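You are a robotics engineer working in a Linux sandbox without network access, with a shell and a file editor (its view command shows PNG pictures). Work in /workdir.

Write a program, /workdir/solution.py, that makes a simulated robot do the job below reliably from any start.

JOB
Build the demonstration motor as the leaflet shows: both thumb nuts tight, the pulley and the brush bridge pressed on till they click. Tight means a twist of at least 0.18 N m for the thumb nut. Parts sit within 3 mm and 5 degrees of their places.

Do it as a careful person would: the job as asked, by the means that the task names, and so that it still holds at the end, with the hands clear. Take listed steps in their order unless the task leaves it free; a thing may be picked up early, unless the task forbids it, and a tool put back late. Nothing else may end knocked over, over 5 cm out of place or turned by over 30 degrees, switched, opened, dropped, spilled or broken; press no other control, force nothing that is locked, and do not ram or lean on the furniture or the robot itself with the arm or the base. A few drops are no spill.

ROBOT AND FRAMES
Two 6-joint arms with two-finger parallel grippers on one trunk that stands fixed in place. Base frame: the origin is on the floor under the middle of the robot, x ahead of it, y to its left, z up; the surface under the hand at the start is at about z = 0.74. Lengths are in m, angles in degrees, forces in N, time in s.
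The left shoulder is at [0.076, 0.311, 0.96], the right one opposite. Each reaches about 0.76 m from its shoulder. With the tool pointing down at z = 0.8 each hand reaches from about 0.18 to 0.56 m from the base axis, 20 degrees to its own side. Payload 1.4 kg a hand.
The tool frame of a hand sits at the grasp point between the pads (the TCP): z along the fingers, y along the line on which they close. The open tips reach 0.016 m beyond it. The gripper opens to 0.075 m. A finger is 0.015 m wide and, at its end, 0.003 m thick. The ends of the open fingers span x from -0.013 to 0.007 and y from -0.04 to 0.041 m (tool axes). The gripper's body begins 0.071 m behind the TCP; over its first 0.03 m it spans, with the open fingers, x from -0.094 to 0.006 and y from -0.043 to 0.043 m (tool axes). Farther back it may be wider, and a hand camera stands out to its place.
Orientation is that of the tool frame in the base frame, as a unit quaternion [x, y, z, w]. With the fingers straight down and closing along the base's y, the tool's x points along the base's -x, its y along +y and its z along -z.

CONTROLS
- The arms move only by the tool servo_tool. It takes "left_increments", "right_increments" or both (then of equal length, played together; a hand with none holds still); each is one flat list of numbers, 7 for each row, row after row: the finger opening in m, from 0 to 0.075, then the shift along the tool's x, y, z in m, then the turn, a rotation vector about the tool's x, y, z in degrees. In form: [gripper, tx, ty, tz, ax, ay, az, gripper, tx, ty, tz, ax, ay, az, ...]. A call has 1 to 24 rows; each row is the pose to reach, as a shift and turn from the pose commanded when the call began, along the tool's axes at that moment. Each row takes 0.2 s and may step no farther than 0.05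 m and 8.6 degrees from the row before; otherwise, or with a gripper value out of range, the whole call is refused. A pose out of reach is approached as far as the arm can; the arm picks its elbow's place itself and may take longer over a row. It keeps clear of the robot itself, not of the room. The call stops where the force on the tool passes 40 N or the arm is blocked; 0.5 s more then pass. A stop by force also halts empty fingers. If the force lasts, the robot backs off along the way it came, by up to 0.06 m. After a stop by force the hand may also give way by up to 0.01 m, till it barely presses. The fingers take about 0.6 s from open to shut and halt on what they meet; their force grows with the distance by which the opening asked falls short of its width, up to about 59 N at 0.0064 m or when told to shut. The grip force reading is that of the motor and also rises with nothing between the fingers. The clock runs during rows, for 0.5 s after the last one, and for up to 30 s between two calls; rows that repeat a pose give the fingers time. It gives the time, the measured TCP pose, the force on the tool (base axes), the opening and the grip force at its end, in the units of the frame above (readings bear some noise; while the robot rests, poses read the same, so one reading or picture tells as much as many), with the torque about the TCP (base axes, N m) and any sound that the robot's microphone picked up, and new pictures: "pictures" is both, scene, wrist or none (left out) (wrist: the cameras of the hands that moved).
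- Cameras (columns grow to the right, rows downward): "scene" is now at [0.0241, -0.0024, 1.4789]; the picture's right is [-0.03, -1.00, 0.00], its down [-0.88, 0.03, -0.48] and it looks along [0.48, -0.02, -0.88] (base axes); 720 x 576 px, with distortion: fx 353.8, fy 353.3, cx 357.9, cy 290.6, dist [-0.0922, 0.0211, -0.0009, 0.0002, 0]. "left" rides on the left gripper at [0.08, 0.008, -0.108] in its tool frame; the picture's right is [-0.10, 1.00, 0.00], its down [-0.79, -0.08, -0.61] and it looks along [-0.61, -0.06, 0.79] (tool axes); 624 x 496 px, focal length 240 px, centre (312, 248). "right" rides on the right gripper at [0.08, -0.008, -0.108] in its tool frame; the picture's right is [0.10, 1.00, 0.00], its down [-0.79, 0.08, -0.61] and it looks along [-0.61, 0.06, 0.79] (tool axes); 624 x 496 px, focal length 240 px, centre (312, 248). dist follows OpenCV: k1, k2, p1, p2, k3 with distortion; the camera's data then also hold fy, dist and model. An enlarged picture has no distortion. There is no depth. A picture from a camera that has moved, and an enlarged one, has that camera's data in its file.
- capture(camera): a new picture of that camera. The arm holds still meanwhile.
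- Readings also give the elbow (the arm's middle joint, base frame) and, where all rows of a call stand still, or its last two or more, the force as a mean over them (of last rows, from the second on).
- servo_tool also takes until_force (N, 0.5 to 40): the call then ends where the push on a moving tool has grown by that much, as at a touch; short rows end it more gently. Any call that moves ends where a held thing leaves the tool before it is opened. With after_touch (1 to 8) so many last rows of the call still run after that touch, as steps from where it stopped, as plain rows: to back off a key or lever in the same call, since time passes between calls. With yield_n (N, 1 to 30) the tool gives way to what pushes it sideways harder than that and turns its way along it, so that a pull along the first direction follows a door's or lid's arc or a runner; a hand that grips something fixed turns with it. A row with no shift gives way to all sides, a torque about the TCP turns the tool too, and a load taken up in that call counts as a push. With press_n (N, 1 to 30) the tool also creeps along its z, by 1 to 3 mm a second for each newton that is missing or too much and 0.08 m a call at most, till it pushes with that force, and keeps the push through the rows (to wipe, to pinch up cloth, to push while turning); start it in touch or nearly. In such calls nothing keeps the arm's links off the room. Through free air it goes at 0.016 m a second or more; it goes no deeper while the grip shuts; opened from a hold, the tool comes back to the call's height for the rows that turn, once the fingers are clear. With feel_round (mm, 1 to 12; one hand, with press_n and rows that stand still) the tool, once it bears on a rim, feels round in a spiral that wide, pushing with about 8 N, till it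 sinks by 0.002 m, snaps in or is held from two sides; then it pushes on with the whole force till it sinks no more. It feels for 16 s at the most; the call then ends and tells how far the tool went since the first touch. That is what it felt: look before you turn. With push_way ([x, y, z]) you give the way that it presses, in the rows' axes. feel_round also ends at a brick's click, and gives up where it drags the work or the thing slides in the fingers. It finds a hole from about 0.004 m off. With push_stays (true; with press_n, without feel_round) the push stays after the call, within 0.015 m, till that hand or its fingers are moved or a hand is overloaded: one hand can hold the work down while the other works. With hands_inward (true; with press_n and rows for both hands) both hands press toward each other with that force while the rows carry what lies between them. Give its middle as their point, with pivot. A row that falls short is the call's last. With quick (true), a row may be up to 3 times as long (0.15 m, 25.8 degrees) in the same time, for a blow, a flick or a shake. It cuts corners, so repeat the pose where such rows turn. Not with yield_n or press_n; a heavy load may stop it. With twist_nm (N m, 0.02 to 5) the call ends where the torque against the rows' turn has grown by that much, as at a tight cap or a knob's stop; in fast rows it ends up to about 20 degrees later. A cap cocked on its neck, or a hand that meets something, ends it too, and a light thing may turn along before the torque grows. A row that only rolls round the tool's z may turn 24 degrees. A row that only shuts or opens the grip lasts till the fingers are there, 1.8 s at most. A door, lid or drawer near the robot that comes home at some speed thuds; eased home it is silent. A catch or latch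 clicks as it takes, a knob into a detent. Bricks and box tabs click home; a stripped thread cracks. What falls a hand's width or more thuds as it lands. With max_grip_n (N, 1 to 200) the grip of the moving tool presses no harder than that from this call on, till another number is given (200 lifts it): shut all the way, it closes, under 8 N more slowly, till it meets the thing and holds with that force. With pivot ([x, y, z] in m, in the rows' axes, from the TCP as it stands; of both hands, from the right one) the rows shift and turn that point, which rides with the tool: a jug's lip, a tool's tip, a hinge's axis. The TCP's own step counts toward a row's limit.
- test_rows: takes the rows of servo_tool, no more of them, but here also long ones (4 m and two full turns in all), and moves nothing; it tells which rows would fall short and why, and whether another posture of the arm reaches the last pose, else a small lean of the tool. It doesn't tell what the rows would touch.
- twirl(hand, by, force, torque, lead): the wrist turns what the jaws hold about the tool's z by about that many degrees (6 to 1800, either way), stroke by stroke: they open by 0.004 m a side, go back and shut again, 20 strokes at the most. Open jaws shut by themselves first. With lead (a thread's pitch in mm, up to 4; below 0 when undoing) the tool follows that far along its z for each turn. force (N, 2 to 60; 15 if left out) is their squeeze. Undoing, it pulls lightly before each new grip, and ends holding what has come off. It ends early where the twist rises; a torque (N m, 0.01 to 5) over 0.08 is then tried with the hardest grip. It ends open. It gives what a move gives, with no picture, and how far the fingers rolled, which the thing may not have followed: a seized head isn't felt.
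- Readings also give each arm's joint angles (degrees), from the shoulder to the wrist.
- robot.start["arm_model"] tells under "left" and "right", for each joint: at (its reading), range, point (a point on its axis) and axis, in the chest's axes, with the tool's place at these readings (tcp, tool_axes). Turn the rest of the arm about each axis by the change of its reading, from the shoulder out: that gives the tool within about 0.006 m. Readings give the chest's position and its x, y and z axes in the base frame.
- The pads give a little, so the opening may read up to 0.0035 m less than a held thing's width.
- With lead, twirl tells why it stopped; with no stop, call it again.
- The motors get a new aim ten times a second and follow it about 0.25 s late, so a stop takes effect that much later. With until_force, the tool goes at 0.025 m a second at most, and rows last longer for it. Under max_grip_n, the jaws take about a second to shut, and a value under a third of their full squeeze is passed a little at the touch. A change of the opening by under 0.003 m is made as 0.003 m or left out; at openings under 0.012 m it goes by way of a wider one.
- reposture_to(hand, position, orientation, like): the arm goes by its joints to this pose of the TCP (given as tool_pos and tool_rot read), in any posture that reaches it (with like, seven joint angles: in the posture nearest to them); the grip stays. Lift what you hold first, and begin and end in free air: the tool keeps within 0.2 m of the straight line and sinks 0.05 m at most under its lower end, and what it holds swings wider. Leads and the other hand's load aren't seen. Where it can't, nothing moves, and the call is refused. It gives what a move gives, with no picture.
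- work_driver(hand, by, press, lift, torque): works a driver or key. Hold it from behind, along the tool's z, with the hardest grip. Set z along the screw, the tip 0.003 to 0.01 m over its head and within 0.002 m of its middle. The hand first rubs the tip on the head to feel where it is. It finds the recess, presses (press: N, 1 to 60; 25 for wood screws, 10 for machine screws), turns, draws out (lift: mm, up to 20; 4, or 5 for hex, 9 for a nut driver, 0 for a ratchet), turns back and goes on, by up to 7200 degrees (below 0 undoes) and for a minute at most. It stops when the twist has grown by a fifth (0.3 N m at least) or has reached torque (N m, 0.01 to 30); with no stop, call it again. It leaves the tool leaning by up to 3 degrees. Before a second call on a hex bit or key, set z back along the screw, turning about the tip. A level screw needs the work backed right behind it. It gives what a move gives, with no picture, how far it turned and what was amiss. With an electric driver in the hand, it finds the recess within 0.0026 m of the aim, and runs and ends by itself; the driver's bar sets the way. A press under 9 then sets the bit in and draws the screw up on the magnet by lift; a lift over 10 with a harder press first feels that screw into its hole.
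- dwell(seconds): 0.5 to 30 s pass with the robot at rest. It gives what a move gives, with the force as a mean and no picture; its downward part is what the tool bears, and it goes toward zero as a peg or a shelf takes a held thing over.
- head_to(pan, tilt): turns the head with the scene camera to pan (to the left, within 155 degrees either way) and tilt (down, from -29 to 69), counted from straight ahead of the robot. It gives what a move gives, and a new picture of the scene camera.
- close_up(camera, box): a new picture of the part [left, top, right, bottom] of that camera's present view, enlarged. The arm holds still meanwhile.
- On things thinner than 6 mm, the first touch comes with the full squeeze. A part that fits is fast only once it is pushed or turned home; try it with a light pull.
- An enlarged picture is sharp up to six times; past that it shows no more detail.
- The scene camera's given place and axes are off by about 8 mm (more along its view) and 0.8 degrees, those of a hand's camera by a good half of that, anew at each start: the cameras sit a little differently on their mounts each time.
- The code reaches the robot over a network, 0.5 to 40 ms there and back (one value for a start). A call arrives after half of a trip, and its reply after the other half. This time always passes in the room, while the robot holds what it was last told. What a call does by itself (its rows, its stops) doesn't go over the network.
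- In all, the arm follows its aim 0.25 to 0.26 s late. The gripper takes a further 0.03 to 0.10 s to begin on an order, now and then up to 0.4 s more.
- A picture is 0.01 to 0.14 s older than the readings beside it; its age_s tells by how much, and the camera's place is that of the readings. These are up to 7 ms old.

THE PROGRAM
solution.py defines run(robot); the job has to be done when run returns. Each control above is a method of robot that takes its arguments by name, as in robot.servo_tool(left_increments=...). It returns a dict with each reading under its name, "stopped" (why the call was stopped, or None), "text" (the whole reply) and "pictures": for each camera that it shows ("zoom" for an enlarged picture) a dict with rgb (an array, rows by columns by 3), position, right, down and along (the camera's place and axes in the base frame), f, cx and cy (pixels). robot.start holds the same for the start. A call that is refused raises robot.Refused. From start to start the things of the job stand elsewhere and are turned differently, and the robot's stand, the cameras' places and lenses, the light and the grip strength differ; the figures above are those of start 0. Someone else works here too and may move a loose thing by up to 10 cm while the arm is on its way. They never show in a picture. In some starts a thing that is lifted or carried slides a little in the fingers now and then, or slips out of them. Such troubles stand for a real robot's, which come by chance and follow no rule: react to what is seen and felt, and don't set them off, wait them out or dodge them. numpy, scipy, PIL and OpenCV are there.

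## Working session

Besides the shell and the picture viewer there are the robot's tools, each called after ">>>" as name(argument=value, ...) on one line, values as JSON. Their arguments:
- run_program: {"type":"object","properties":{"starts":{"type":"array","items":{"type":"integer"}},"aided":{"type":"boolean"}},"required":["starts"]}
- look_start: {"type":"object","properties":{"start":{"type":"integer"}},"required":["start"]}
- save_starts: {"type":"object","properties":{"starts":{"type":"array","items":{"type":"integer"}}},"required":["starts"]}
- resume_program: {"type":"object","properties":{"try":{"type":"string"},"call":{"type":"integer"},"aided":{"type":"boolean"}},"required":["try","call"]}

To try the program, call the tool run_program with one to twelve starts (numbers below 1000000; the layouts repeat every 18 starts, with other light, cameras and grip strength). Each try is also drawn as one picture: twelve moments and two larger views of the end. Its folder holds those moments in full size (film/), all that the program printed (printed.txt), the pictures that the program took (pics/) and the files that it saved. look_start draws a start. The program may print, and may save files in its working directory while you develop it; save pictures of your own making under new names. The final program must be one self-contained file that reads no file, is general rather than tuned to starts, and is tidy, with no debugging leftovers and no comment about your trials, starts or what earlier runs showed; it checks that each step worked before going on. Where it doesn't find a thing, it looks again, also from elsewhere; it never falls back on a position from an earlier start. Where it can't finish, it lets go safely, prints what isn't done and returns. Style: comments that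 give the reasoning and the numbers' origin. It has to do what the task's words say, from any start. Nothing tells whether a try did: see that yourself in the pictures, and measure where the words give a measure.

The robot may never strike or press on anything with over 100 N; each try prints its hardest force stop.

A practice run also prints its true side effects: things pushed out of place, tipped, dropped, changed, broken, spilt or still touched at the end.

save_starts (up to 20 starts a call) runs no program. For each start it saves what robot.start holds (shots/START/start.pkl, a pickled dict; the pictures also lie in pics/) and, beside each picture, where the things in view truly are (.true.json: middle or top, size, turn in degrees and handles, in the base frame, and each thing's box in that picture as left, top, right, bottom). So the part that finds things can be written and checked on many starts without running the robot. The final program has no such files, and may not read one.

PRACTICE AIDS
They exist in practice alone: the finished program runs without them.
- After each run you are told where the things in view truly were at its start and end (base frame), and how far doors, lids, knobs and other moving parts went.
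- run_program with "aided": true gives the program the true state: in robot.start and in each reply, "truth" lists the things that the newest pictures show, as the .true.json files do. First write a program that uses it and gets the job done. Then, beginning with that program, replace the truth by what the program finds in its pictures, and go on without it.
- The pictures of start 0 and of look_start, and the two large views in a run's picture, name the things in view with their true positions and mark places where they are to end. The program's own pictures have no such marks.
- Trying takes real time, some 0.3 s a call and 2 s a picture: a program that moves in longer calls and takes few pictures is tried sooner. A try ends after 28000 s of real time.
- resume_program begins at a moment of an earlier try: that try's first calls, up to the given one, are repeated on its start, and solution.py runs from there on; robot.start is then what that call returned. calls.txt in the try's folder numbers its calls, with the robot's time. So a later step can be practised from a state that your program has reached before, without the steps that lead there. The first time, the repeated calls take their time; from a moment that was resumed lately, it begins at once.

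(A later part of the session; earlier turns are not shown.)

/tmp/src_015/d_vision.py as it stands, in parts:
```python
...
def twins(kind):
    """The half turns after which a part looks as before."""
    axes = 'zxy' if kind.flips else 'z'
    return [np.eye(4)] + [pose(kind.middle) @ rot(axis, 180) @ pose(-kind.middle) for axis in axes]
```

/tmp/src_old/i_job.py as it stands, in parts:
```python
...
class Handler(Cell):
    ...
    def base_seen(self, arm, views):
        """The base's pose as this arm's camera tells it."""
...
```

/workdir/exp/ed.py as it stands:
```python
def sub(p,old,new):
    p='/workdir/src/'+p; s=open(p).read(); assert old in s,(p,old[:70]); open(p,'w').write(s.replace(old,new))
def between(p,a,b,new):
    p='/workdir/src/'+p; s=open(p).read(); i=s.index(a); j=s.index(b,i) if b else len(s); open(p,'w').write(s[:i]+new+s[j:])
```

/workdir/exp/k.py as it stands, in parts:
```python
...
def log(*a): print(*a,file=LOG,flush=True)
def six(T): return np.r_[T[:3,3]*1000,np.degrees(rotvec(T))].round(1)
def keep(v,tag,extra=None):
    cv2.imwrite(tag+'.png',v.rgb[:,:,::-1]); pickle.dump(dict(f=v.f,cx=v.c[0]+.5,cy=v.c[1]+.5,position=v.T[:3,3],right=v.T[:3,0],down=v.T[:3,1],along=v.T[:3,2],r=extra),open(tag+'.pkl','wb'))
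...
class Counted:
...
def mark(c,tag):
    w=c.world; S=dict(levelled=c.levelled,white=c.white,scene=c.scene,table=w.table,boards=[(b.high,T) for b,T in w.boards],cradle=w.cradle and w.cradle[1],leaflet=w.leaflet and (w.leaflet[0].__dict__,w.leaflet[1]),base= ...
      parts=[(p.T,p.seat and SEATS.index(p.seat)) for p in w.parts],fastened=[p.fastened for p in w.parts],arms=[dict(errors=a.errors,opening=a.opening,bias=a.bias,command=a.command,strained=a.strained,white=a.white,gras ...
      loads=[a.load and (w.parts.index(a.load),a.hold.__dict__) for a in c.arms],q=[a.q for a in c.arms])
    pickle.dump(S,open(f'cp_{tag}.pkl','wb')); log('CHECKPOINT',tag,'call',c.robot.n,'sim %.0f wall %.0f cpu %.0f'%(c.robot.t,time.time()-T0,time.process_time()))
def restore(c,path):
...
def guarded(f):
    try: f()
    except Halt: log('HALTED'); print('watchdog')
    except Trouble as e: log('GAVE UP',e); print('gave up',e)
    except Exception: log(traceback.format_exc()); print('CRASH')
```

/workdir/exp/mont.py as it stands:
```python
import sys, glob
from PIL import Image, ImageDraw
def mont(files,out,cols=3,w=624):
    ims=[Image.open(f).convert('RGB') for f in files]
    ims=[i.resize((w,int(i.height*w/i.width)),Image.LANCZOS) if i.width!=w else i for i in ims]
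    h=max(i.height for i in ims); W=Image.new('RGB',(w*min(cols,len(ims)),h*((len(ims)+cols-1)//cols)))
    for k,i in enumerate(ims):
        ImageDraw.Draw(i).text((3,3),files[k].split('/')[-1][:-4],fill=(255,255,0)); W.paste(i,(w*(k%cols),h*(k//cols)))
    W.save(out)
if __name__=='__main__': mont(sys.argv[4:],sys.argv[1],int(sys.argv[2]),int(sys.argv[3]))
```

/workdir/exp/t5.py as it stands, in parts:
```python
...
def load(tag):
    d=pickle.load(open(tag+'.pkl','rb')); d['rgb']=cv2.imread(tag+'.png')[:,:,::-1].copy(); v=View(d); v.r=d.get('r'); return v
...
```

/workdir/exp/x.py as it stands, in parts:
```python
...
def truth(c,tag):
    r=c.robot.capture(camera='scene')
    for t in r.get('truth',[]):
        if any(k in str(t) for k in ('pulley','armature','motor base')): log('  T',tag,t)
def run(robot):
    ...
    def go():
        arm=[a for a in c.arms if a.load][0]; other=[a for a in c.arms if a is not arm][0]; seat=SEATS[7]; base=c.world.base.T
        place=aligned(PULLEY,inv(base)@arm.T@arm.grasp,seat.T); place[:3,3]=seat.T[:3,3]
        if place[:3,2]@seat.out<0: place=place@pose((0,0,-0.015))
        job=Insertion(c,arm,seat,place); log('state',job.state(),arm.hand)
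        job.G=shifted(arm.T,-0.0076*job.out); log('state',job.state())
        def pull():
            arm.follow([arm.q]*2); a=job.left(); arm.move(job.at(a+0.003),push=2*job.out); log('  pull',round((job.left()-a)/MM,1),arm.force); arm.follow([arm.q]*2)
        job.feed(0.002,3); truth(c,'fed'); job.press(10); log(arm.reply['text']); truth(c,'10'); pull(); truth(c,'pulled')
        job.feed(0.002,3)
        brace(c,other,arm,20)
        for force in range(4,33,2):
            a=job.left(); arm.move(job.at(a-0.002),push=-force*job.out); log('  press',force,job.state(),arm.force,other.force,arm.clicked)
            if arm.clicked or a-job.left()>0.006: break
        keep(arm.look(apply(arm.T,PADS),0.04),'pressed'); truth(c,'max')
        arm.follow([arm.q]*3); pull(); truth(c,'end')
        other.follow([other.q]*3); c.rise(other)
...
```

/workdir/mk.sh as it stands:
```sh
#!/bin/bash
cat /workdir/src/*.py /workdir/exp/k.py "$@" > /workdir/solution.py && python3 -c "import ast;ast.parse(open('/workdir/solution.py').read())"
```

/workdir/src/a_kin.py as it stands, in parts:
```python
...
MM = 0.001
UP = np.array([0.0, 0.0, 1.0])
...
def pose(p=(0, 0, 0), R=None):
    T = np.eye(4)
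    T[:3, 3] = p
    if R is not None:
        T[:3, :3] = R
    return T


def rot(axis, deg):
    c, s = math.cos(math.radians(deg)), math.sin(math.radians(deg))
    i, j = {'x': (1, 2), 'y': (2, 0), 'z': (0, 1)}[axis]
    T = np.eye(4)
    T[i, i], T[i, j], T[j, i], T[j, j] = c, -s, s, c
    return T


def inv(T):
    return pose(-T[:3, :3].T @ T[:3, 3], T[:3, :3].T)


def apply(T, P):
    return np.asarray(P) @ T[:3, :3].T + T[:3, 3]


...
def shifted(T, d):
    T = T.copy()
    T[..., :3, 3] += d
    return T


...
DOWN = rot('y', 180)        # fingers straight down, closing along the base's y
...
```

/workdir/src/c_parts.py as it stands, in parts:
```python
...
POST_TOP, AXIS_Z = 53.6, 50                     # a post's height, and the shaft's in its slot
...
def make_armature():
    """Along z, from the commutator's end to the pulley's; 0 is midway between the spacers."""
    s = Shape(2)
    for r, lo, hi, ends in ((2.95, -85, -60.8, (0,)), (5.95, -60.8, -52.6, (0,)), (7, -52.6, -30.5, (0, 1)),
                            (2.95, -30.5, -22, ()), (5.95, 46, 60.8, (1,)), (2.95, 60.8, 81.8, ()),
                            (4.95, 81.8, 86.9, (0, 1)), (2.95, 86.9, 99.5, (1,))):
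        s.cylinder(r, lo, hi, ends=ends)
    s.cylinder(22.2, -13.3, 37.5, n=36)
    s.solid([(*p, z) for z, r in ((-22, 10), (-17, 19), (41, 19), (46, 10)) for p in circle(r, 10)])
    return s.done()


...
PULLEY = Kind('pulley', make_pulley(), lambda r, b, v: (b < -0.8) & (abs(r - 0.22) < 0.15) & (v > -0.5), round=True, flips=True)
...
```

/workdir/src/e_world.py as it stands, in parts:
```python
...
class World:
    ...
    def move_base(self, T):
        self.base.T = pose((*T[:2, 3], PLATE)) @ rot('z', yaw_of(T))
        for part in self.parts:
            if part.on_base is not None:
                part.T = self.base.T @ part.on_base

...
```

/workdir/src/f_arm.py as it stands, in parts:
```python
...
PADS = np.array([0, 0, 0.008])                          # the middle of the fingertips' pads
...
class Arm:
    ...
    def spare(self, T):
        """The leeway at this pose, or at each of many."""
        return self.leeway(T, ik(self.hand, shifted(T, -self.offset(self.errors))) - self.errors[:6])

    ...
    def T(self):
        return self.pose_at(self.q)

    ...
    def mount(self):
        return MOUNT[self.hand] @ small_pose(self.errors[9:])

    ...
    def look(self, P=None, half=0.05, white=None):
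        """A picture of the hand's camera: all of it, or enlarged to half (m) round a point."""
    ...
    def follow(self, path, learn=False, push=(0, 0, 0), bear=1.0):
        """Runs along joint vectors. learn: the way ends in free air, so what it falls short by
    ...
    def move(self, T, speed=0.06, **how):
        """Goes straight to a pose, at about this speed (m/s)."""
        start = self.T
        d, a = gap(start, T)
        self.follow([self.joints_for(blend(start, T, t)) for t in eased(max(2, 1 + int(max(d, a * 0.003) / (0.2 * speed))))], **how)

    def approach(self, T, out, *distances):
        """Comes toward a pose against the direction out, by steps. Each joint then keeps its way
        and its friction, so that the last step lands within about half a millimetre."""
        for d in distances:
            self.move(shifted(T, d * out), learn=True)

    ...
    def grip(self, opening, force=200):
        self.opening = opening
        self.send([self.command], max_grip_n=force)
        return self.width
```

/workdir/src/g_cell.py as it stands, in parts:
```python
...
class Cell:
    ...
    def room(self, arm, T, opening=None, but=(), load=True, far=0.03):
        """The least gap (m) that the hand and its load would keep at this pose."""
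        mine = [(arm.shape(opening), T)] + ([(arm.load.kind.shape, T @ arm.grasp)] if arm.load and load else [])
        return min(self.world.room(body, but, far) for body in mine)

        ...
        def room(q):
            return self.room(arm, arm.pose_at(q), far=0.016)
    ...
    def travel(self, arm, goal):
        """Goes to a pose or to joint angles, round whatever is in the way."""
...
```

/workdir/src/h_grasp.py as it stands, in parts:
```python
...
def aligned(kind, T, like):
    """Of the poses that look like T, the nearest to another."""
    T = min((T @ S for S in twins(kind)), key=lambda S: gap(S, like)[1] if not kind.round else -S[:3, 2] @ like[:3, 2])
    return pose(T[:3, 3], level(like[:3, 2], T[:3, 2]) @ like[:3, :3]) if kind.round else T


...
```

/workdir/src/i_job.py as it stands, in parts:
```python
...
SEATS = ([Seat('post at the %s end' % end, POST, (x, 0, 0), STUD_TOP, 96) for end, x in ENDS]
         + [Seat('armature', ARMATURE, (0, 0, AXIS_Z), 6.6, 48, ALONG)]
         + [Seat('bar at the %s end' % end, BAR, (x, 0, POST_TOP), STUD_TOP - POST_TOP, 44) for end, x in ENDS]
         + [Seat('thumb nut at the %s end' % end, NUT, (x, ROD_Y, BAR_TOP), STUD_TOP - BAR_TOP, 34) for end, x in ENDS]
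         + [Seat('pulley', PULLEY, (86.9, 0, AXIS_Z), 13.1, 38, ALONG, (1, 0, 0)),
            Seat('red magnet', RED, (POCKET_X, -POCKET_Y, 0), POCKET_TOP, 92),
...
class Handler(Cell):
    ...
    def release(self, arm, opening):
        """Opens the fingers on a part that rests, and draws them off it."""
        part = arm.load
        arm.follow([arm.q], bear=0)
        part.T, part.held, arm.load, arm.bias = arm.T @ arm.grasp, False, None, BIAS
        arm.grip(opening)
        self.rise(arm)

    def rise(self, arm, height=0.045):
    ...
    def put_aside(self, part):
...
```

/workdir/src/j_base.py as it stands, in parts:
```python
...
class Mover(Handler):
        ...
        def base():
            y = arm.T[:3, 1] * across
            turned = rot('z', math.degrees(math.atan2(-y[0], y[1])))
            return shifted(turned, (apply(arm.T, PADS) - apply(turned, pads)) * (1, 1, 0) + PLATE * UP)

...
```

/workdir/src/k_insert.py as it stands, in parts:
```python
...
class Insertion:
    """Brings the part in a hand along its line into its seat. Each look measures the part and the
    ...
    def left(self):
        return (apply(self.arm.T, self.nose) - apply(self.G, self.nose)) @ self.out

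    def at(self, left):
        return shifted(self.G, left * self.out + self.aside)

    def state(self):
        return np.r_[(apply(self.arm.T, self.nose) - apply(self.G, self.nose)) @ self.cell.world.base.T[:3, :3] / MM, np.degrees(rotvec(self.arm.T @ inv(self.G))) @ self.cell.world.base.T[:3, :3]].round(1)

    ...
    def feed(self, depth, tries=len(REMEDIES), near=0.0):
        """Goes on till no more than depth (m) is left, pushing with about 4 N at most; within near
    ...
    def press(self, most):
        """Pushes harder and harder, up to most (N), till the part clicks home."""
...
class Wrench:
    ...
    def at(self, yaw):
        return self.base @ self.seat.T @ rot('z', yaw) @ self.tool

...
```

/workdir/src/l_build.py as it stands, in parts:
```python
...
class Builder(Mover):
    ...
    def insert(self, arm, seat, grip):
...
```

```bash
cd /workdir; cut -c1-330 runs/018_start0/log.txt
```

```text
state [ 8.3  1.8 -1.2 30.7  0.3  0.2] right
state [7.6 0.  0.  0.  0.  0. ]
  feed  0 [ 3.8  0.1 -0.4  0.1 -0.4  0. ] [ 2.9  0.  -1. ]
  feed  0 [ 0.4  0.4 -0.6  0.1 -0.3  0. ] [2.3 1.2 0.3]
  T fed {'name': 'motor base', 'centre': [0.349, 0.042, 0.785], 'size': [0.25, 0.13, 0.091], 'yaw': -4.0, 'tilt': 0, 'foot_top_z': [0.74, 0.831]}
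  T fed {'name': 'armature', 'centre': [0.357, 0.042, 0.808], 'size': [0.044, 0.044, 0.185], 'yaw': -94.0, 'tilt': 90, 'foot_top_z': [0.779, 0.837]}
  T fed {'name': 'pulley', 'centre': [0.445, 0.036, 0.808], 'size': [0.034, 0.034, 0.015], 'yaw': -93.0, 'tilt': 90, 'foot_top_z': [0.784, 0.832]}
  T fed {'name': 'armature board', 'centre': [0.397, -0.32, 0.759], 'size': [0.23, 0.26, 0.039], 'yaw': -89.0, 'tilt': 0, 'foot_top_z': [0.74, 0.779]}
  press 2 [-2.9  0.5 -0.3 -0.1  0.3 -0.1] [ 2.1 -0.4 -1.3] False
  press 4 [-4.6 -0.1 -0.5  0.   0.1 -0.1] [ 3.4 -0.4 -0.7] False
  press 6 [-5.8 -0.2 -0.4  0.1  0.   0. ] [ 7.4 -0.5 -0.4] False
  press 8 [-6.7  0.  -0.4  0.2  0.1 -0.2] [ 9.6  0.5 -0.8] False
  press 10 [-7.7 -0.2 -0.8  0.2  0.2 -0.1] [10.6 -0.2 -1.8] False
time_s: 956.0
left_tool_pos: [0.2393, 0.4032, 1.0759]
left_tool_rot: [-0.264, 0.951, 0.042, 0.153]
left_ft_force: [-0.2, 0.8, -0.7]
left_torque: [0.01, -0.01, 0.04]
left_grip_width: 0.048
left_finger_force: 0.1
left_joint angles: [-30.0, -16.8, 0.0, 95.8, 82.6, 90.2, 1.1]
left_elbow: [0.0109, 0.272, 1.213]
right_tool_pos: [0.4422, 0.0337, 0.8117]
right_tool_rot: [0.034, 0.974, 0.224, -0.003]
right_ft_force: [0.2, -0.1, 0.4]
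right_torque: [0.0, -0.02, -0.04]
right_grip_width: 0.032
right_finger_force: 59.0
right_joint angles: [31.3, 55.6, 0.0, 65.9, 43.8, 68.4, 38.1]
right_elbow: [0.263, -0.1759, 1.1089]
right joints allow a turn about the tool's z of: [80.0, -160.0]
chest position: [-0.0001, 0.0001, 0.9602]
chest axes: [[1.0, 0.0, 0.0], [0.0, 1.0, 0.0], [0.0, 0.0, 1.0]]
head pan, tilt: [0.0, 60.0]
  T 10 {'name': 'motor base', 'centre': [0.349, 0.042, 0.785], 'size': [0.25, 0.13, 0.091], 'yaw': -4.0, 'tilt': 0, 'foot_top_z': [0.74, 0.831]}
  T 10 {'name': 'armature', 'centre': [0.356, 0.042, 0.808], 'size': [0.044, 0.044, 0.185], 'yaw': -94.0, 'tilt': 90, 'foot_top_z': [0.779, 0.837]}
  T 10 {'name': 'pulley', 'centre': [0.442, 0.036, 0.808], 'size': [0.034, 0.034, 0.015], 'yaw': -93.0, 'tilt': 91, 'foot_top_z': [0.784, 0.832]}
  T 10 {'name': 'armature board', 'centre': [0.397, -0.32, 0.759], 'size': [0.23, 0.26, 0.039], 'yaw': -89.0, 'tilt': 0, 'foot_top_z': [0.74, 0.779]}
  pull 11.1 [-1.6 -0.4 -0.8]
  T pulled {'name': 'motor base', 'centre': [0.349, 0.042, 0.785], 'size': [0.25, 0.13, 0.091], 'yaw': -4.0, 'tilt': 0, 'foot_top_z': [0.74, 0.831]}
  T pulled {'name': 'armature', 'centre': [0.357, 0.043, 0.808], 'size': [0.044, 0.044, 0.185], 'yaw': -94.0, 'tilt': 90, 'foot_top_z': [0.779, 0.837]}
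  T pulled {'name': 'pulley', 'centre': [0.451, 0.036, 0.808], 'size': [0.034, 0.034, 0.015], 'yaw': -92.0, 'tilt': 91, 'foot_top_z': [0.784, 0.832]}
  T pulled {'name': 'armature board', 'centre': [0.397, -0.32, 0.759], 'size': [0.23, 0.26, 0.039], 'yaw': -89.0, 'tilt': 0, 'foot_top_z': [0.74, 0.779]}
  feed  1 [ 5.1  0.8 -0.6  0.  -0.8 -0.1] [-0.9 -0.8 -1.5]
  feed wiggle 2 [11.   1.1  0.4  0.2 -2.  -0.4] [ 0.2  0.6 -0.5]
n001_held pulley 0.86 156 [-0.5  0.  -2.3 -0.   1.1 -0.2]
n002_base 0.83 113 [-0.4  1.   0.6  0.4  0.1  0.3]
GAVE UP the way leaves the right arm's reach
```

```bash
cd /workdir && python3 - <<'E'
s=open('exp/x.py').read()
s=s.replace("""        job.feed(0.002,3); truth(c,'fed'); job.press(10); log(arm.reply['text']); truth(c,'10'); pull(); truth(c,'pulled')
        job.feed(0.002,3)
""","""        job.feed(0.002,1)
""")
s=s.replace("log('  T',tag,t)","log('  T',tag,t['name'],t['centre'],t['yaw'],t['tilt'])").replace("a-job.left()>0.006","a-job.left()>0.007")
open('exp/x.py','w').write(s)
E
./mk.sh exp/x.py
```

```text
(no output)
```

>>> resume_program(try="017_start0", call=656, aided=true)

```text
start 0: the program ran to its end; ended at 980 s after 29 calls; force stops 0; side effects: dm pulley is still touched; picture: runs/019_start0/film.png
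truly, at the start (base frame, m): motor base middle [0.413, -0.038, 0.785], turned 25.0 degrees; bearing post middle [0.325, 0.225, 0.773], turned 40.0 degrees; bearing bar middle [0.572, 0.262, 0.752], turned 141.0 degrees; bearing post middle [0.532, 0.169, 0.773], turned 141.0 degrees; bearing bar middle [0.453, 0.199, 0.752], turned -51.0 degrees; armature middle [0.327, -0.321, 0.776], turned 1.0 degrees; red magnet middle [0.403, -0.223, 0.781], turned -59.0 degrees; blue magnet middle [0.392, -0.351, 0.781], turned 8.0 degrees; thumb nut middle [0.457, 0.347, 0.753], turned 64.0 degrees; thumb nut middle [0.381, 0.19, 0.753], turned -25.0 degrees; pulley middle [0.566, -0.208, 0.747], turned 11.0 degrees; brush bridge middle [0.528, -0.424, 0.752], turned -51.0 degrees; armature board middle [0.397, -0.32, 0.759], turned -89.0 degrees; bearing board middle [0.443, 0.26, 0.743], turned -93.0 degrees
truly, at the end (base frame, m): motor base middle [0.349, 0.042, 0.785], turned -4.0 degrees; bearing post middle [0.279, 0.048, 0.785], turned -4.0 degrees; bearing bar middle [0.419, 0.038, 0.818], turned 178.0 degrees; bearing post middle [0.42, 0.038, 0.785], turned 176.0 degrees; bearing bar middle [0.28, 0.047, 0.818], turned -4.0 degrees; armature middle [0.357, 0.042, 0.808], turned -93.0 degrees; red magnet middle [0.403, -0.223, 0.781], turned -59.0 degrees; thumb nut middle [0.281, 0.063, 0.831], turned 81.0 degrees; thumb nut middle [0.42, 0.053, 0.831], turned 39.0 degrees; pulley middle [0.443, 0.036, 0.809], turned -90.0 degrees; bearing board middle [0.443, 0.26, 0.743], turned -93.0 degrees; motor leaflet middle [0.759, -0.1, 0.873], turned -87.0 degrees; armature board middle [0.397, -0.32, 0.759], turned -89.0 degrees
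gave up the right arm was stopped: stopped in row 10 (right hand): the arm was blocked; the commanded pose is now the measured one
```

```bash
cd /workdir; cut -c1-230 runs/019_start0/log.txt
```

```text
state [ 8.3  1.8 -1.2 30.7  0.3  0.2] right
state [7.6 0.  0.  0.  0.  0. ]
  feed  0 [ 3.8  0.1 -0.4  0.1 -0.4  0. ] [ 3.1  0.1 -1. ]
  feed  0 [ 0.3  0.4 -0.6  0.  -0.2  0.1] [2.3 1.2 0.2]
  opt (np.float64(37.08175568921852), np.float64(16.00000000000002), 0.01, np.float64(0.03540877844609259), (-45, 50, 30, 0))
  opt (np.float64(35.946482165945625), np.float64(28.907487458275355), 0.01, np.float64(0.02973241082972812), (-45, 50, 60, 0))
  opt (np.float64(33.825505588961555), np.float64(30.75994192982506), 0.01, np.float64(0.034127527944807785), (-45, 50, 30, 15))
  opt (np.float64(32.36394957593923), np.float64(37.29609883407211), 0.01, np.float64(0.026819747879696147), (-45, 50, 60, 15))
  brace 5 [ 0.7 -0.7  0.7 -0.3  0.1 -0.9] [-0.5  0.8  9.4]
  brace 10 [ 1.1 -0.7  0.9 -0.4 -0.1 -0.7] [ 0.5  0.7 13.8]
  brace 15 [ 1.1 -0.7  1.2 -0.5 -0.1 -0.7] [ 0.6  1.3 18.8]
  brace 20 [ 1.2 -0.6  1.5 -0.5 -0.1 -0.7] [-0.4  1.  23.1]
  press 4 [-4.   0.2 -0.6 -0.1  0.4  0.2] [ 6.   0.  -1.6] [-0.4  1.  23.1] False
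  SAYS 13 servo_tool ['right hand out of reach, approached as far as the arm can: row 1 (row 1: the arm would meet the other arm; short by 0.003 m and 1.0 degrees)']
  press 6 [-4.9 -0.2 -0.9  0.   0.2  0.1] [ 3.9 -1.8 -0.3] [-0.4  1.  23.1] False
  SAYS 14 servo_tool ['right hand out of reach, approached as far as the arm can: row 1 (row 1: the arm would meet the other arm; short by 0.006 m and 1.0 degrees)']
  press 8 [-4.8 -0.1 -0.7  0.   0.2  0.1] [ 6.  -1.1 -0.7] [-0.4  1.  23.1] False
  SAYS 15 servo_tool ['right hand out of reach, approached as far as the arm can: row 1 (row 1: the arm would meet the other arm; short by 0.005 m and 2.0 degrees)']
  press 10 [-4.8 -0.1 -0.7  0.   0.2  0.1] [ 4.7 -0.5 -1.2] [-0.4  1.  23.1] False
  SAYS 16 servo_tool ['right hand out of reach, approached as far as the arm can: row 1 (row 1: the arm would meet the other arm; short by 0.005 m and 2.0 degrees)']
  press 12 [-4.8 -0.1 -0.7  0.   0.2  0.1] [ 4.6 -0.1 -1.6] [-0.4  1.  23.1] False
  SAYS 17 servo_tool ['right hand out of reach, approached as far as the arm can: row 1 (row 1: the arm would meet the other arm; short by 0.005 m and 2.0 degrees)']
  press 14 [-4.8 -0.1 -0.7  0.   0.2  0.1] [ 5.   0.  -0.8] [-0.4  1.  23.1] False
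  SAYS 18 servo_tool ['right hand out of reach, approached as far as the arm can: row 1 (row 1: the arm would meet the other arm; short by 0.005 m and 2.0 degrees)']
  press 16 [-4.9 -0.1 -0.7  0.   0.2  0.1] [ 5.2 -0.2 -1.5] [-0.4  1.  23.1] False
  SAYS 19 servo_tool ['right hand out of reach, approached as far as the arm can: row 1 (row 1: the arm would meet the other arm; short by 0.005 m and 2.0 degrees)']
  press 18 [-4.9 -0.1 -0.7  0.   0.2  0.1] [ 5.3 -1.3  0. ] [-0.4  1.  23.1] False
  SAYS 20 servo_tool ['right hand out of reach, approached as far as the arm can: row 1 (row 1: the arm would meet the other arm; short by 0.005 m and 2.0 degrees)']
  press 20 [-4.9 -0.1 -0.6  0.   0.2  0.1] [ 5.   0.7 -1.4] [-0.4  1.  23.1] False
  SAYS 21 servo_tool ['right hand out of reach, approached as far as the arm can: row 1 (row 1: the arm would meet the other arm; short by 0.005 m and 2.0 degrees)']
  press 22 [-4.9 -0.1 -0.6  0.   0.2  0.1] [ 5.8 -0.5 -1.2] [-0.4  1.  23.1] False
  SAYS 22 servo_tool ['right hand out of reach, approached as far as the arm can: row 1 (row 1: the arm would meet the other arm; short by 0.004 m and 2.0 degrees)']
  press 24 [-4.9 -0.1 -0.6  0.   0.2  0.1] [ 4.9 -0.1 -0.7] [-0.4  1.  23.1] False
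  SAYS 23 servo_tool ['right hand out of reach, approached as far as the arm can: row 1 (row 1: the arm would meet the other arm; short by 0.004 m and 2.0 degrees)']
  press 26 [-4.9 -0.1 -0.6  0.   0.2  0.1] [ 5.1 -0.4 -1.3] [-0.4  1.  23.1] False
  SAYS 24 servo_tool ['right hand out of reach, approached as far as the arm can: row 1 (row 1: the arm would meet the other arm; short by 0.004 m and 2.0 degrees)']
  press 28 [-4.9 -0.1 -0.6  0.   0.2  0.1] [ 4.7 -0.5 -1. ] [-0.4  1.  23.1] False
  SAYS 25 servo_tool ['right hand out of reach, approached as far as the arm can: row 1 (row 1: the arm would meet the other arm; short by 0.004 m and 2.0 degrees)']
  press 30 [-4.9 -0.1 -0.6  0.   0.2  0.1] [ 5.4 -0.2 -1.1] [-0.4  1.  23.1] False
  SAYS 26 servo_tool ['right hand out of reach, approached as far as the arm can: row 1 (row 1: the arm would meet the other arm; short by 0.004 m and 2.0 degrees)']
  press 32 [-4.9 -0.1 -0.6  0.   0.2  0.1] [ 4.7 -1.2 -1.9] [-0.4  1.  23.1] False
  T max motor base [0.349, 0.042, 0.785] -4.0 0
  T max armature [0.356, 0.042, 0.808] -94.0 90
  T max pulley [0.442, 0.036, 0.808] -93.0 90
  T max armature board [0.397, -0.32, 0.759] -89.0 0
  SAYS 29 servo_tool ['stops so far: 1', 'stopped in row 10 (right hand): the arm was blocked; the commanded pose is now the measured one']
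STOPPED right stopped in row 10 (right hand): the arm was blocked; the commanded pose is now the measured one
GAVE UP the right arm was stopped: stopped in row 10 (right hand): the arm was blocked; the commanded pose is now the measured one
```

```bash
cd /workdir && cat > exp/x.py <<'E'
def truth(c,tag):
    r=c.robot.capture(camera='scene')
    log('  T',tag,[(t['name'],t['centre'],t['yaw'],t['tilt']) for t in r.get('truth',[]) if t['name'] in ('pulley','armature','motor base')])
def setup(robot):
    c=Builder(Counted(robot)); restore(c,'/workdir/runs/017_start0/cp_press_pulley.pkl')
    arm=[a for a in c.arms if a.load][0]; seat=SEATS[7]; base=c.world.base.T
    place=aligned(PULLEY,inv(base)@arm.T@arm.grasp,seat.T); place[:3,3]=seat.T[:3,3]
    job=Insertion(c,arm,seat,place); job.G=shifted(arm.T,-0.0076*job.out)
    return c,arm,job
def run(robot):
    c,arm,job=setup(robot)
    def go():
        job.feed(0.002,1)
        for force in range(4,33,2):
            a=job.left(); arm.move(job.at(a-0.002),push=-force*job.out-max(0,1.2*(force-10))*UP); log('  press',force,job.state(),arm.force,arm.clicked)
            if arm.clicked or a-job.left()>0.007: break
        keep(arm.look(apply(arm.T,PADS),0.04),'pressed'); truth(c,'max')
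        arm.follow([arm.q]*3); truth(c,'end')
    guarded(go)
E
./mk.sh exp/x.py
```

```text
(no output)
```

>>> resume_program(try="017_start0", call=656, aided=true)

```text
start 0: the program ran to its end; ended at 960 s after 11 calls; force stops 0; side effects: dm pulley is still touched; picture: runs/020_start0/film.png
truly, at the start (base frame, m): motor base middle [0.413, -0.038, 0.785], turned 25.0 degrees; bearing post middle [0.325, 0.225, 0.773], turned 40.0 degrees; bearing bar middle [0.572, 0.262, 0.752], turned 141.0 degrees; bearing post middle [0.532, 0.169, 0.773], turned 141.0 degrees; bearing bar middle [0.453, 0.199, 0.752], turned -51.0 degrees; armature middle [0.327, -0.321, 0.776], turned 1.0 degrees; red magnet middle [0.403, -0.223, 0.781], turned -59.0 degrees; blue magnet middle [0.392, -0.351, 0.781], turned 8.0 degrees; thumb nut middle [0.457, 0.347, 0.753], turned 64.0 degrees; thumb nut middle [0.381, 0.19, 0.753], turned -25.0 degrees; pulley middle [0.566, -0.208, 0.747], turned 11.0 degrees; brush bridge middle [0.528, -0.424, 0.752], turned -51.0 degrees; armature board middle [0.397, -0.32, 0.759], turned -89.0 degrees; bearing board middle [0.443, 0.26, 0.743], turned -93.0 degrees
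truly, at the end (base frame, m): motor base middle [0.349, 0.042, 0.785], turned -4.0 degrees; bearing post middle [0.279, 0.048, 0.785], turned -4.0 degrees; bearing bar middle [0.419, 0.038, 0.818], turned 178.0 degrees; bearing post middle [0.419, 0.038, 0.785], turned 176.0 degrees; bearing bar middle [0.28, 0.047, 0.818], turned -4.0 degrees; armature middle [0.356, 0.043, 0.808], turned -94.0 degrees; red magnet middle [0.403, -0.223, 0.781], turned -59.0 degrees; thumb nut middle [0.28, 0.063, 0.831], turned 81.0 degrees; thumb nut middle [0.42, 0.053, 0.831], turned 39.0 degrees; pulley middle [0.442, 0.037, 0.808], turned -93.0 degrees; bearing board middle [0.443, 0.26, 0.743], turned -93.0 degrees; motor leaflet middle [0.759, -0.1, 0.873], turned -87.0 degrees; armature board middle [0.397, -0.32, 0.759], turned -89.0 degrees
gave up the right arm was stopped: stopped in row 3 (right hand): the arm was blocked; the commanded pose is now the measured one
```

```bash
cd /workdir; cut -c1-230 runs/020_start0/log.txt
```

```text
  feed  0 [ 3.8  0.1 -0.4  0.1 -0.4  0. ] [ 3.1  0.1 -1. ]
  feed  0 [ 0.3  0.4 -0.6  0.  -0.2  0.1] [2.3 1.2 0.2]
  press 4 [-4.1  0.5 -0.1 -0.1  0.6 -0.1] [ 5.7  0.2 -1. ] False
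  press 6 [-5.9 -0.1 -0.6  0.   0.3 -0.2] [ 5.  -0.8 -0.5] False
  press 8 [-6.7 -0.1 -0.6  0.3 -0.2 -0.2] [ 7.9 -1.4 -0.9] False
  press 10 [-8.   0.  -0.6  0.3 -0.2 -0.2] [11.8  0.5 -1.4] False
  press 12 [-8.5 -0.4 -1.   0.  -0.1 -0.1] [13.2  0.1 -0.1] False
  press 14 [-9.6 -0.6 -1.6  0.  -0.2 -0. ] [15.6 -0.3  4.5] False
  press 16 [-10.6  -0.8  -2.   -0.2  -0.   -0.3] [15.5 -0.9  3.5] False
  press 18 [-12.9  -2.4  -4.   -0.4   0.3  -0.2] [19.7 -0.7  7.5] False
  SAYS 11 servo_tool ['stops so far: 1', 'stopped in row 3 (right hand): the arm was blocked; the commanded pose is now the measured one']
STOPPED right stopped in row 3 (right hand): the arm was blocked; the commanded pose is now the measured one
GAVE UP the right arm was stopped: stopped in row 3 (right hand): the arm was blocked; the commanded pose is now the measured one
```

```bash
cd /workdir && python3 exp/mont.py /tmp/m.png 4 400 runs/002_start0/pics/0{02,03,04,05,06,07,08,09,10,11,12,13}_zoom.png; python3 - <<'E'
import json,glob
for s in range(18):
    f=sorted(glob.glob(f'/workdir/shots/{s}/pics/*scene*.true.json'))
    d=json.load(open(f[0])); d=d if isinstance(d,list) else d.get('things',d)
    print(s,[(t['yaw'],t.get('tilt')) for t in d if t['name']=='pulley'],end='; ')
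E
```

```text
0 [(11.0, 0)]; 1 [(-28.0, 15)]; 2 [(-179.0, 0)]; 3 [(-76.0, 0)]; 4 [(-65.0, 0)]; 5 [(-157.0, 21)]; 6 [(-13.0, 0)]; 7 [(66.0, 0)]; 8 [(-132.0, 18)]; 9 [(27.0, 0)]; 10 [(-92.0, 0)]; 11 [(123.0, 12)]; 12 [(54.0, 0)]; 13 [(113.0, 15)]; 14 [(-154.0, 15)]; 15 [(108.0, 0)]; 16 [(163.0, 0)]; 17 [(53.0, 17)]; Traceback (most recent call last):
  File "/workdir/exp/mont.py", line 10, in <module>
    if __name__=='__main__': mont(sys.argv[4:],sys.argv[1],int(sys.argv[2]),int(sys.argv[3]))
                             ~~~~^^^^^^^^^^^^^^^^^^^^^^^^^^^^^^^^^^^^^^^^^^^^^^^^^^^^^^^^^^^^
  File "/workdir/exp/mont.py", line 4, in mont
    ims=[Image.open(f).convert('RGB') for f in files]
         ~~~~~~~~~~^^^
    fp = builtins.open(filename, "rb")
FileNotFoundError: [Errno 2] No such file or directory: 'runs/002_start0/pics/010_zoom.png'
```

View /tmp/m.png

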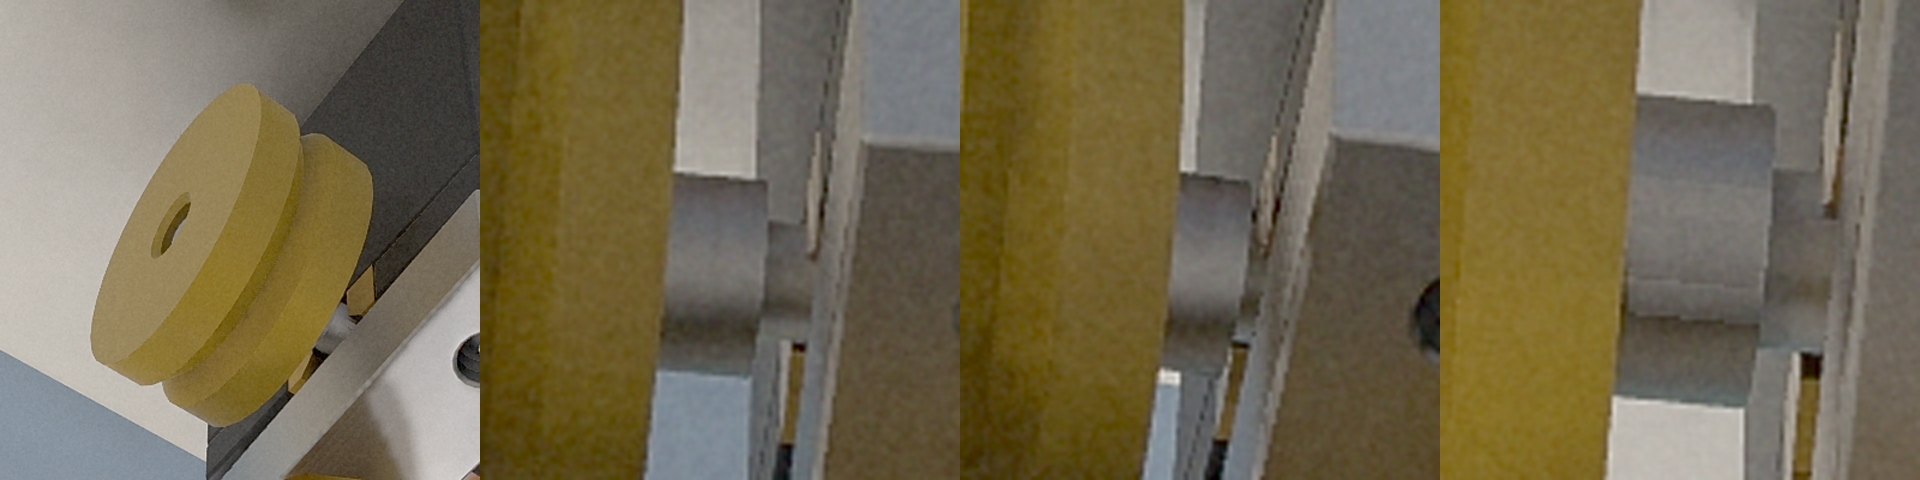

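```bash
cd /workdir && python3 exp/mont.py /tmp/m.png 4 480 runs/002_start0/pics/00[2-9]_zoom.png; grep -n "PLAN\|pick\|down" runs/017_start0/log.txt | cut -c1-200 | tail -8
```

```text
3:pick left nut lean 0 w 24.2/25.6 [0.5 0.3 0.3 0.  0.1 0.2] drop 2.3 [0.1  0.03 0.85]
51:PLAN thumb nut at the pulley end 1.0 [('l', 0, 26, np.float64(0.0), np.float64(0.1))] cpu 0.0
53:pick left nut lean 0 w 25.0/25.6 [ 0.3  2.4 -1.3 -0.7 -0.1 -0.6] drop 0.8 [ 0.36 -0.04  0.1 ]
188:PLAN pulley 4.7 [('r', 38, 34, np.float64(0.4), np.float64(0.6)), ('r', -90, 34, np.float64(0.0), np.float64(1.6))] cpu 2.1
191:pick right pulley lean 38 w 32.0/34.0 [-1.7  2.4  0.2 -0.6  0.1 -0.3] drop 0.3 [ 0.51 -0.04  1.08]
194:down [-0.5  0.2 -0.1  0.5 -0.1  0.1] [-1.9 -0.1  6.3]
195:PLAN pulley 2.6 [('r', -90, 34, np.float64(0.0), np.float64(1.6))] cpu 1.2
197:pick right pulley lean -90 w 32.0/34.0 [ 1.3  0.7  0.6  0.1  0.2 -0. ] drop 0.1 [-0.4   0.37  2.  ]
```

View /tmp/m.png

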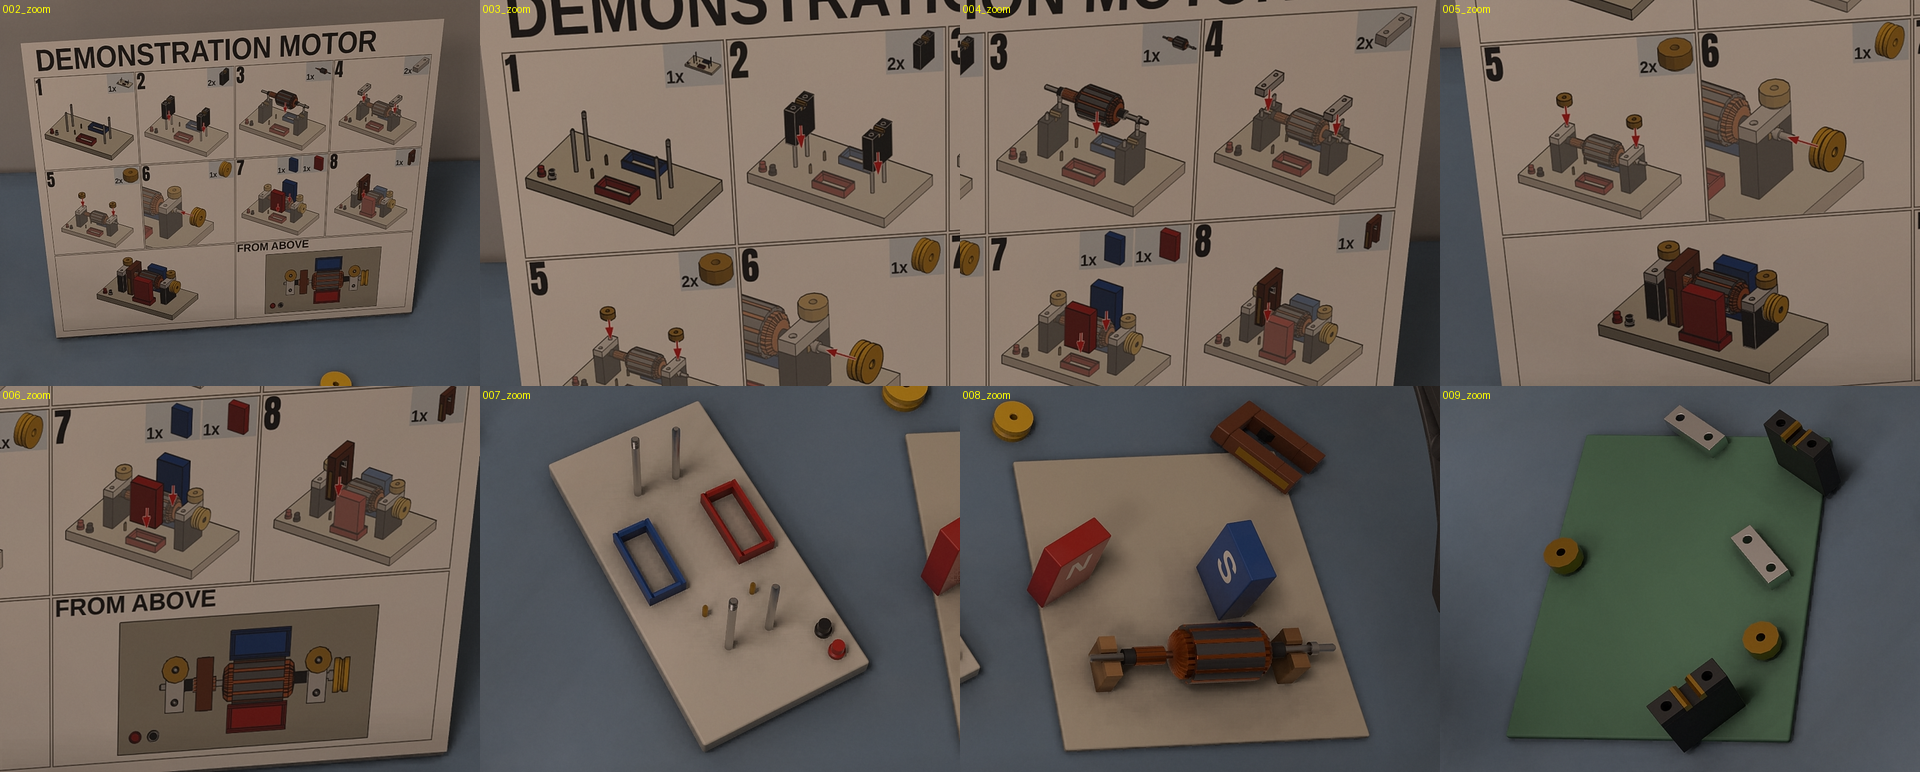

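```bash
cd /workdir && python3 - <<'E'
import cv2,numpy as np
a=cv2.imread('runs/002_start0/pics/006_zoom.png'); b=cv2.imread('runs/002_start0/pics/005_zoom.png')
g=lambda x:(255*(x/255.)**0.6).astype('uint8')
cv2.imwrite('/tmp/m.png',np.hstack([g(cv2.resize(a[340:540,220:560],(1190,700),interpolation=cv2.INTER_CUBIC)),g(cv2.resize(b[90:340,390:690],(840,700),interpolation=cv2.INTER_CUBIC))]))
E
```

```text
(no output)
```

View /tmp/m.png

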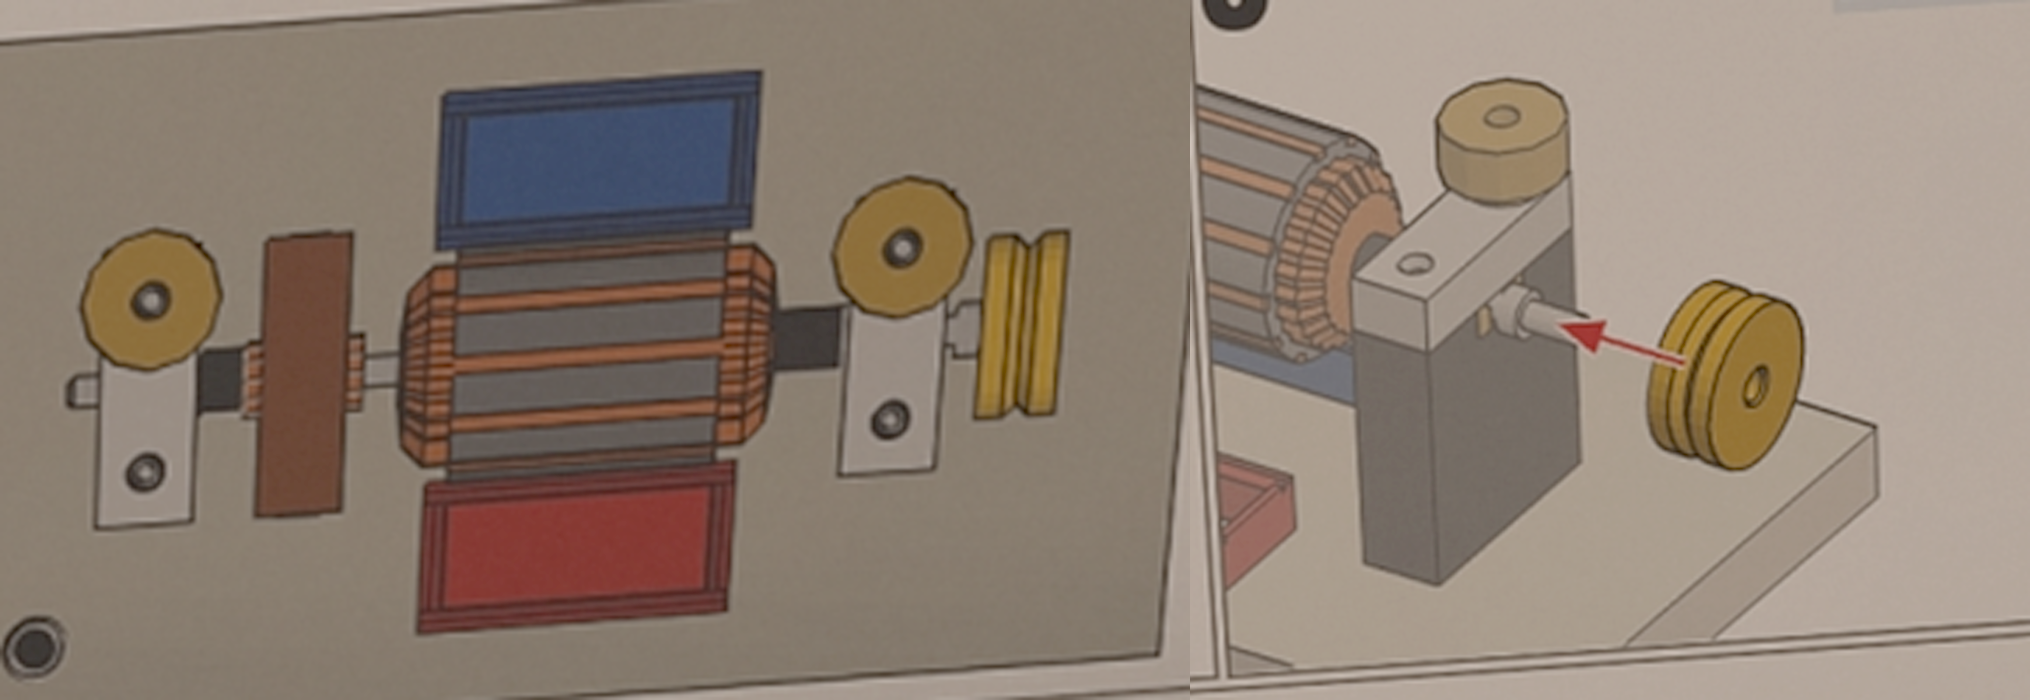

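```bash
cd /workdir && python3 - <<'E'
import sys; sys.path.insert(0,'/workdir/exp')
from ed import *
sub('src/c_parts.py',"(2.95, 60.8, 81.8, ()),\n                            (4.95, 81.8, 86.9, (0, 1)), (2.95, 86.9, 99.5, (1,))","(2.95, 60.8, 81.2, ()),\n                            (4.95, 81.2, 86.2, (0, 1)), (2.95, 86.2, 99.2, (1,))")
sub('src/i_job.py',"(86.9, 0, AXIS_Z), 13.1","(86.2, 0, AXIS_Z), 13.3")
E
cat > exp/x.py <<'E'
def truth(c,tag):
    r=c.robot.capture(camera='scene')
    log('  T',tag,[(t['name'],t['centre'],t['yaw'],t['tilt']) for t in r.get('truth',[]) if t['name'] in ('pulley','armature','motor base')])
def setup(robot):
    c=X(Counted(robot)); restore(c,'/workdir/runs/017_start0/cp_press_pulley.pkl')
    arm=[a for a in c.arms if a.load][0]; seat=SEATS[7]; base=c.world.base.T
    place=aligned(PULLEY,inv(base)@arm.T@arm.grasp,seat.T); place[:3,3]=seat.T[:3,3]
    job=Insertion(c,arm,seat,place); job.G=shifted(arm.T,-0.0076*job.out)
    return c,arm,job
def squeeze(c, part, y, z):
    arm=c.arms[1]; base=c.world.base.T
    opts=[base@pose((0.081,y*MM,z*MM))@rot('z',yaw)@DOWN@rot('y',t)@pose((0,0,-0.016)) for yaw in (90,270) for t in (0,-15,15,-30,30)]
    for T in opts: log('  opt',round(float(arm.spare(T)),1),round(c.room(arm,T,0.056)/MM,1))
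    T=max(opts,key=lambda T:min(arm.spare(T),15)+3000*min(c.room(arm,T,0.056),0.004))
    arm.grip(0.056); c.travel(arm,shifted(T,0.04*UP)); b=c.base_seen(arm,part.middle); T=b@inv(base)@T
    arm.approach(T,UP,0.025,0.015,0.007,0); log('  at',six(inv(T)@arm.T),arm.force)
    for f in (12,20,30,200):
        arm.clicked=False; w=arm.grip(0.0,f); log('  squeeze',f,w,arm.reply['right_finger_force'],arm.clicked,six(inv(T)@arm.T),arm.force); truth(c,'sq')
        if arm.clicked: break
    keep(arm.look(part.middle,0.05),'sq%d'%z); arm.grip(0.056); c.rise(arm); return arm.clicked
class X(Builder):
    def rests(self,part,spots):
        r=super().rests(part,spots)
        return r+[(T@twins(PULLEY)[2],k) for T,k in r]
    def sight(self,arm,part):
        T,d=super().sight(arm,part)
        return (T if T is None else aligned(part.kind,T,part.T)),d
    def press_on(self, job):
        job.arm.clicked = False
        if not job.feed(job.seat.entry - 0.005): return False
        mark(self,'flipped'); job.feed(0.002, 1); job.press(12); truth(self,'pressed')
        return True
def run(robot):
    global turns
    c,arm,job=setup(robot)
    def go():
        global turns
        part=arm.load; seat=SEATS[7]
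        job.feed(0.002,1); job.press(6); c.release(arm,0.05); part.on_base=seat.T; c.world.move_base(c.world.base.T)
        if squeeze(c,part,-13,45): return
        turns=lambda kind: np.array([rot('z',a) for a in range(0,360,15)])
        part.on_base=seat.T@twins(PULLEY)[2]; c.world.move_base(c.world.base.T); log(part.on_base)
        c.put_aside(part); mark(c,'aside'); truth(c,'aside'); log(part.T)
        c.mount(seat); log('clicked',part.fastened)
        if not part.fastened: squeeze(c,part,-13,45)
    guarded(go)
E
./mk.sh exp/x.py; grep -n "def twins" -A8 src/*.py
```

```text
src/d_vision.py:240:def twins(kind):
src/d_vision.py-241-    """The half turns after which a part looks as before."""
src/d_vision.py-242-    axes = 'zxy' if kind.flips else 'z'
src/d_vision.py-243-    return [np.eye(4)] + [pose(kind.middle) @ rot(axis, 180) @ pose(-kind.middle) for axis in axes]Traceback (most recent call last):
  File "<stdin>", line 3, in <module>
  File "/workdir/exp/ed.py", line 2, in sub
    p='/workdir/src/'+p; s=open(p).read(); assert old in s,(p,old[:70]); open(p,'w').write(s.replace(old,new))
                           ~~~~^^^
FileNotFoundError: [Errno 2] No such file or directory: '/workdir/src/src/c_parts.py'
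```

>>> resume_program(try="017_start0", call=656, aided=true)

```text
start 0: the program ran to its end; ended at 1081 s after 106 calls; force stops 0; side effects: none; picture: runs/021_start0/film.png
truly, at the start (base frame, m): motor base middle [0.413, -0.038, 0.785], turned 25.0 degrees; bearing post middle [0.325, 0.225, 0.773], turned 40.0 degrees; bearing bar middle [0.572, 0.262, 0.752], turned 141.0 degrees; bearing post middle [0.532, 0.169, 0.773], turned 141.0 degrees; bearing bar middle [0.453, 0.199, 0.752], turned -51.0 degrees; armature middle [0.327, -0.321, 0.776], turned 1.0 degrees; red magnet middle [0.403, -0.223, 0.781], turned -59.0 degrees; blue magnet middle [0.392, -0.351, 0.781], turned 8.0 degrees; thumb nut middle [0.457, 0.347, 0.753], turned 64.0 degrees; thumb nut middle [0.381, 0.19, 0.753], turned -25.0 degrees; pulley middle [0.566, -0.208, 0.747], turned 11.0 degrees; brush bridge middle [0.528, -0.424, 0.752], turned -51.0 degrees; armature board middle [0.397, -0.32, 0.759], turned -89.0 degrees; bearing board middle [0.443, 0.26, 0.743], turned -93.0 degrees
truly, at the end (base frame, m): motor base middle [0.349, 0.042, 0.785], turned -4.0 degrees; bearing post middle [0.279, 0.048, 0.785], turned -4.0 degrees; bearing bar middle [0.419, 0.038, 0.818], turned 178.0 degrees; bearing post middle [0.42, 0.038, 0.785], turned 176.0 degrees; bearing bar middle [0.279, 0.048, 0.818], turned -5.0 degrees; armature middle [0.356, 0.042, 0.808], turned -94.0 degrees; red magnet middle [0.403, -0.223, 0.781], turned -59.0 degrees; thumb nut middle [0.28, 0.063, 0.831], turned 81.0 degrees; thumb nut middle [0.42, 0.053, 0.831], turned 39.0 degrees; pulley middle [0.443, 0.036, 0.808], turned 86.0 degrees; brush bridge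 middle [0.528, -0.424, 0.752], turned -51.0 degrees; bearing board middle [0.443, 0.26, 0.743], turned -93.0 degrees; motor leaflet middle [0.759, -0.1, 0.873], turned -87.0 degrees; armature board middle [0.397, -0.32, 0.759], turned -89.0 degrees
```

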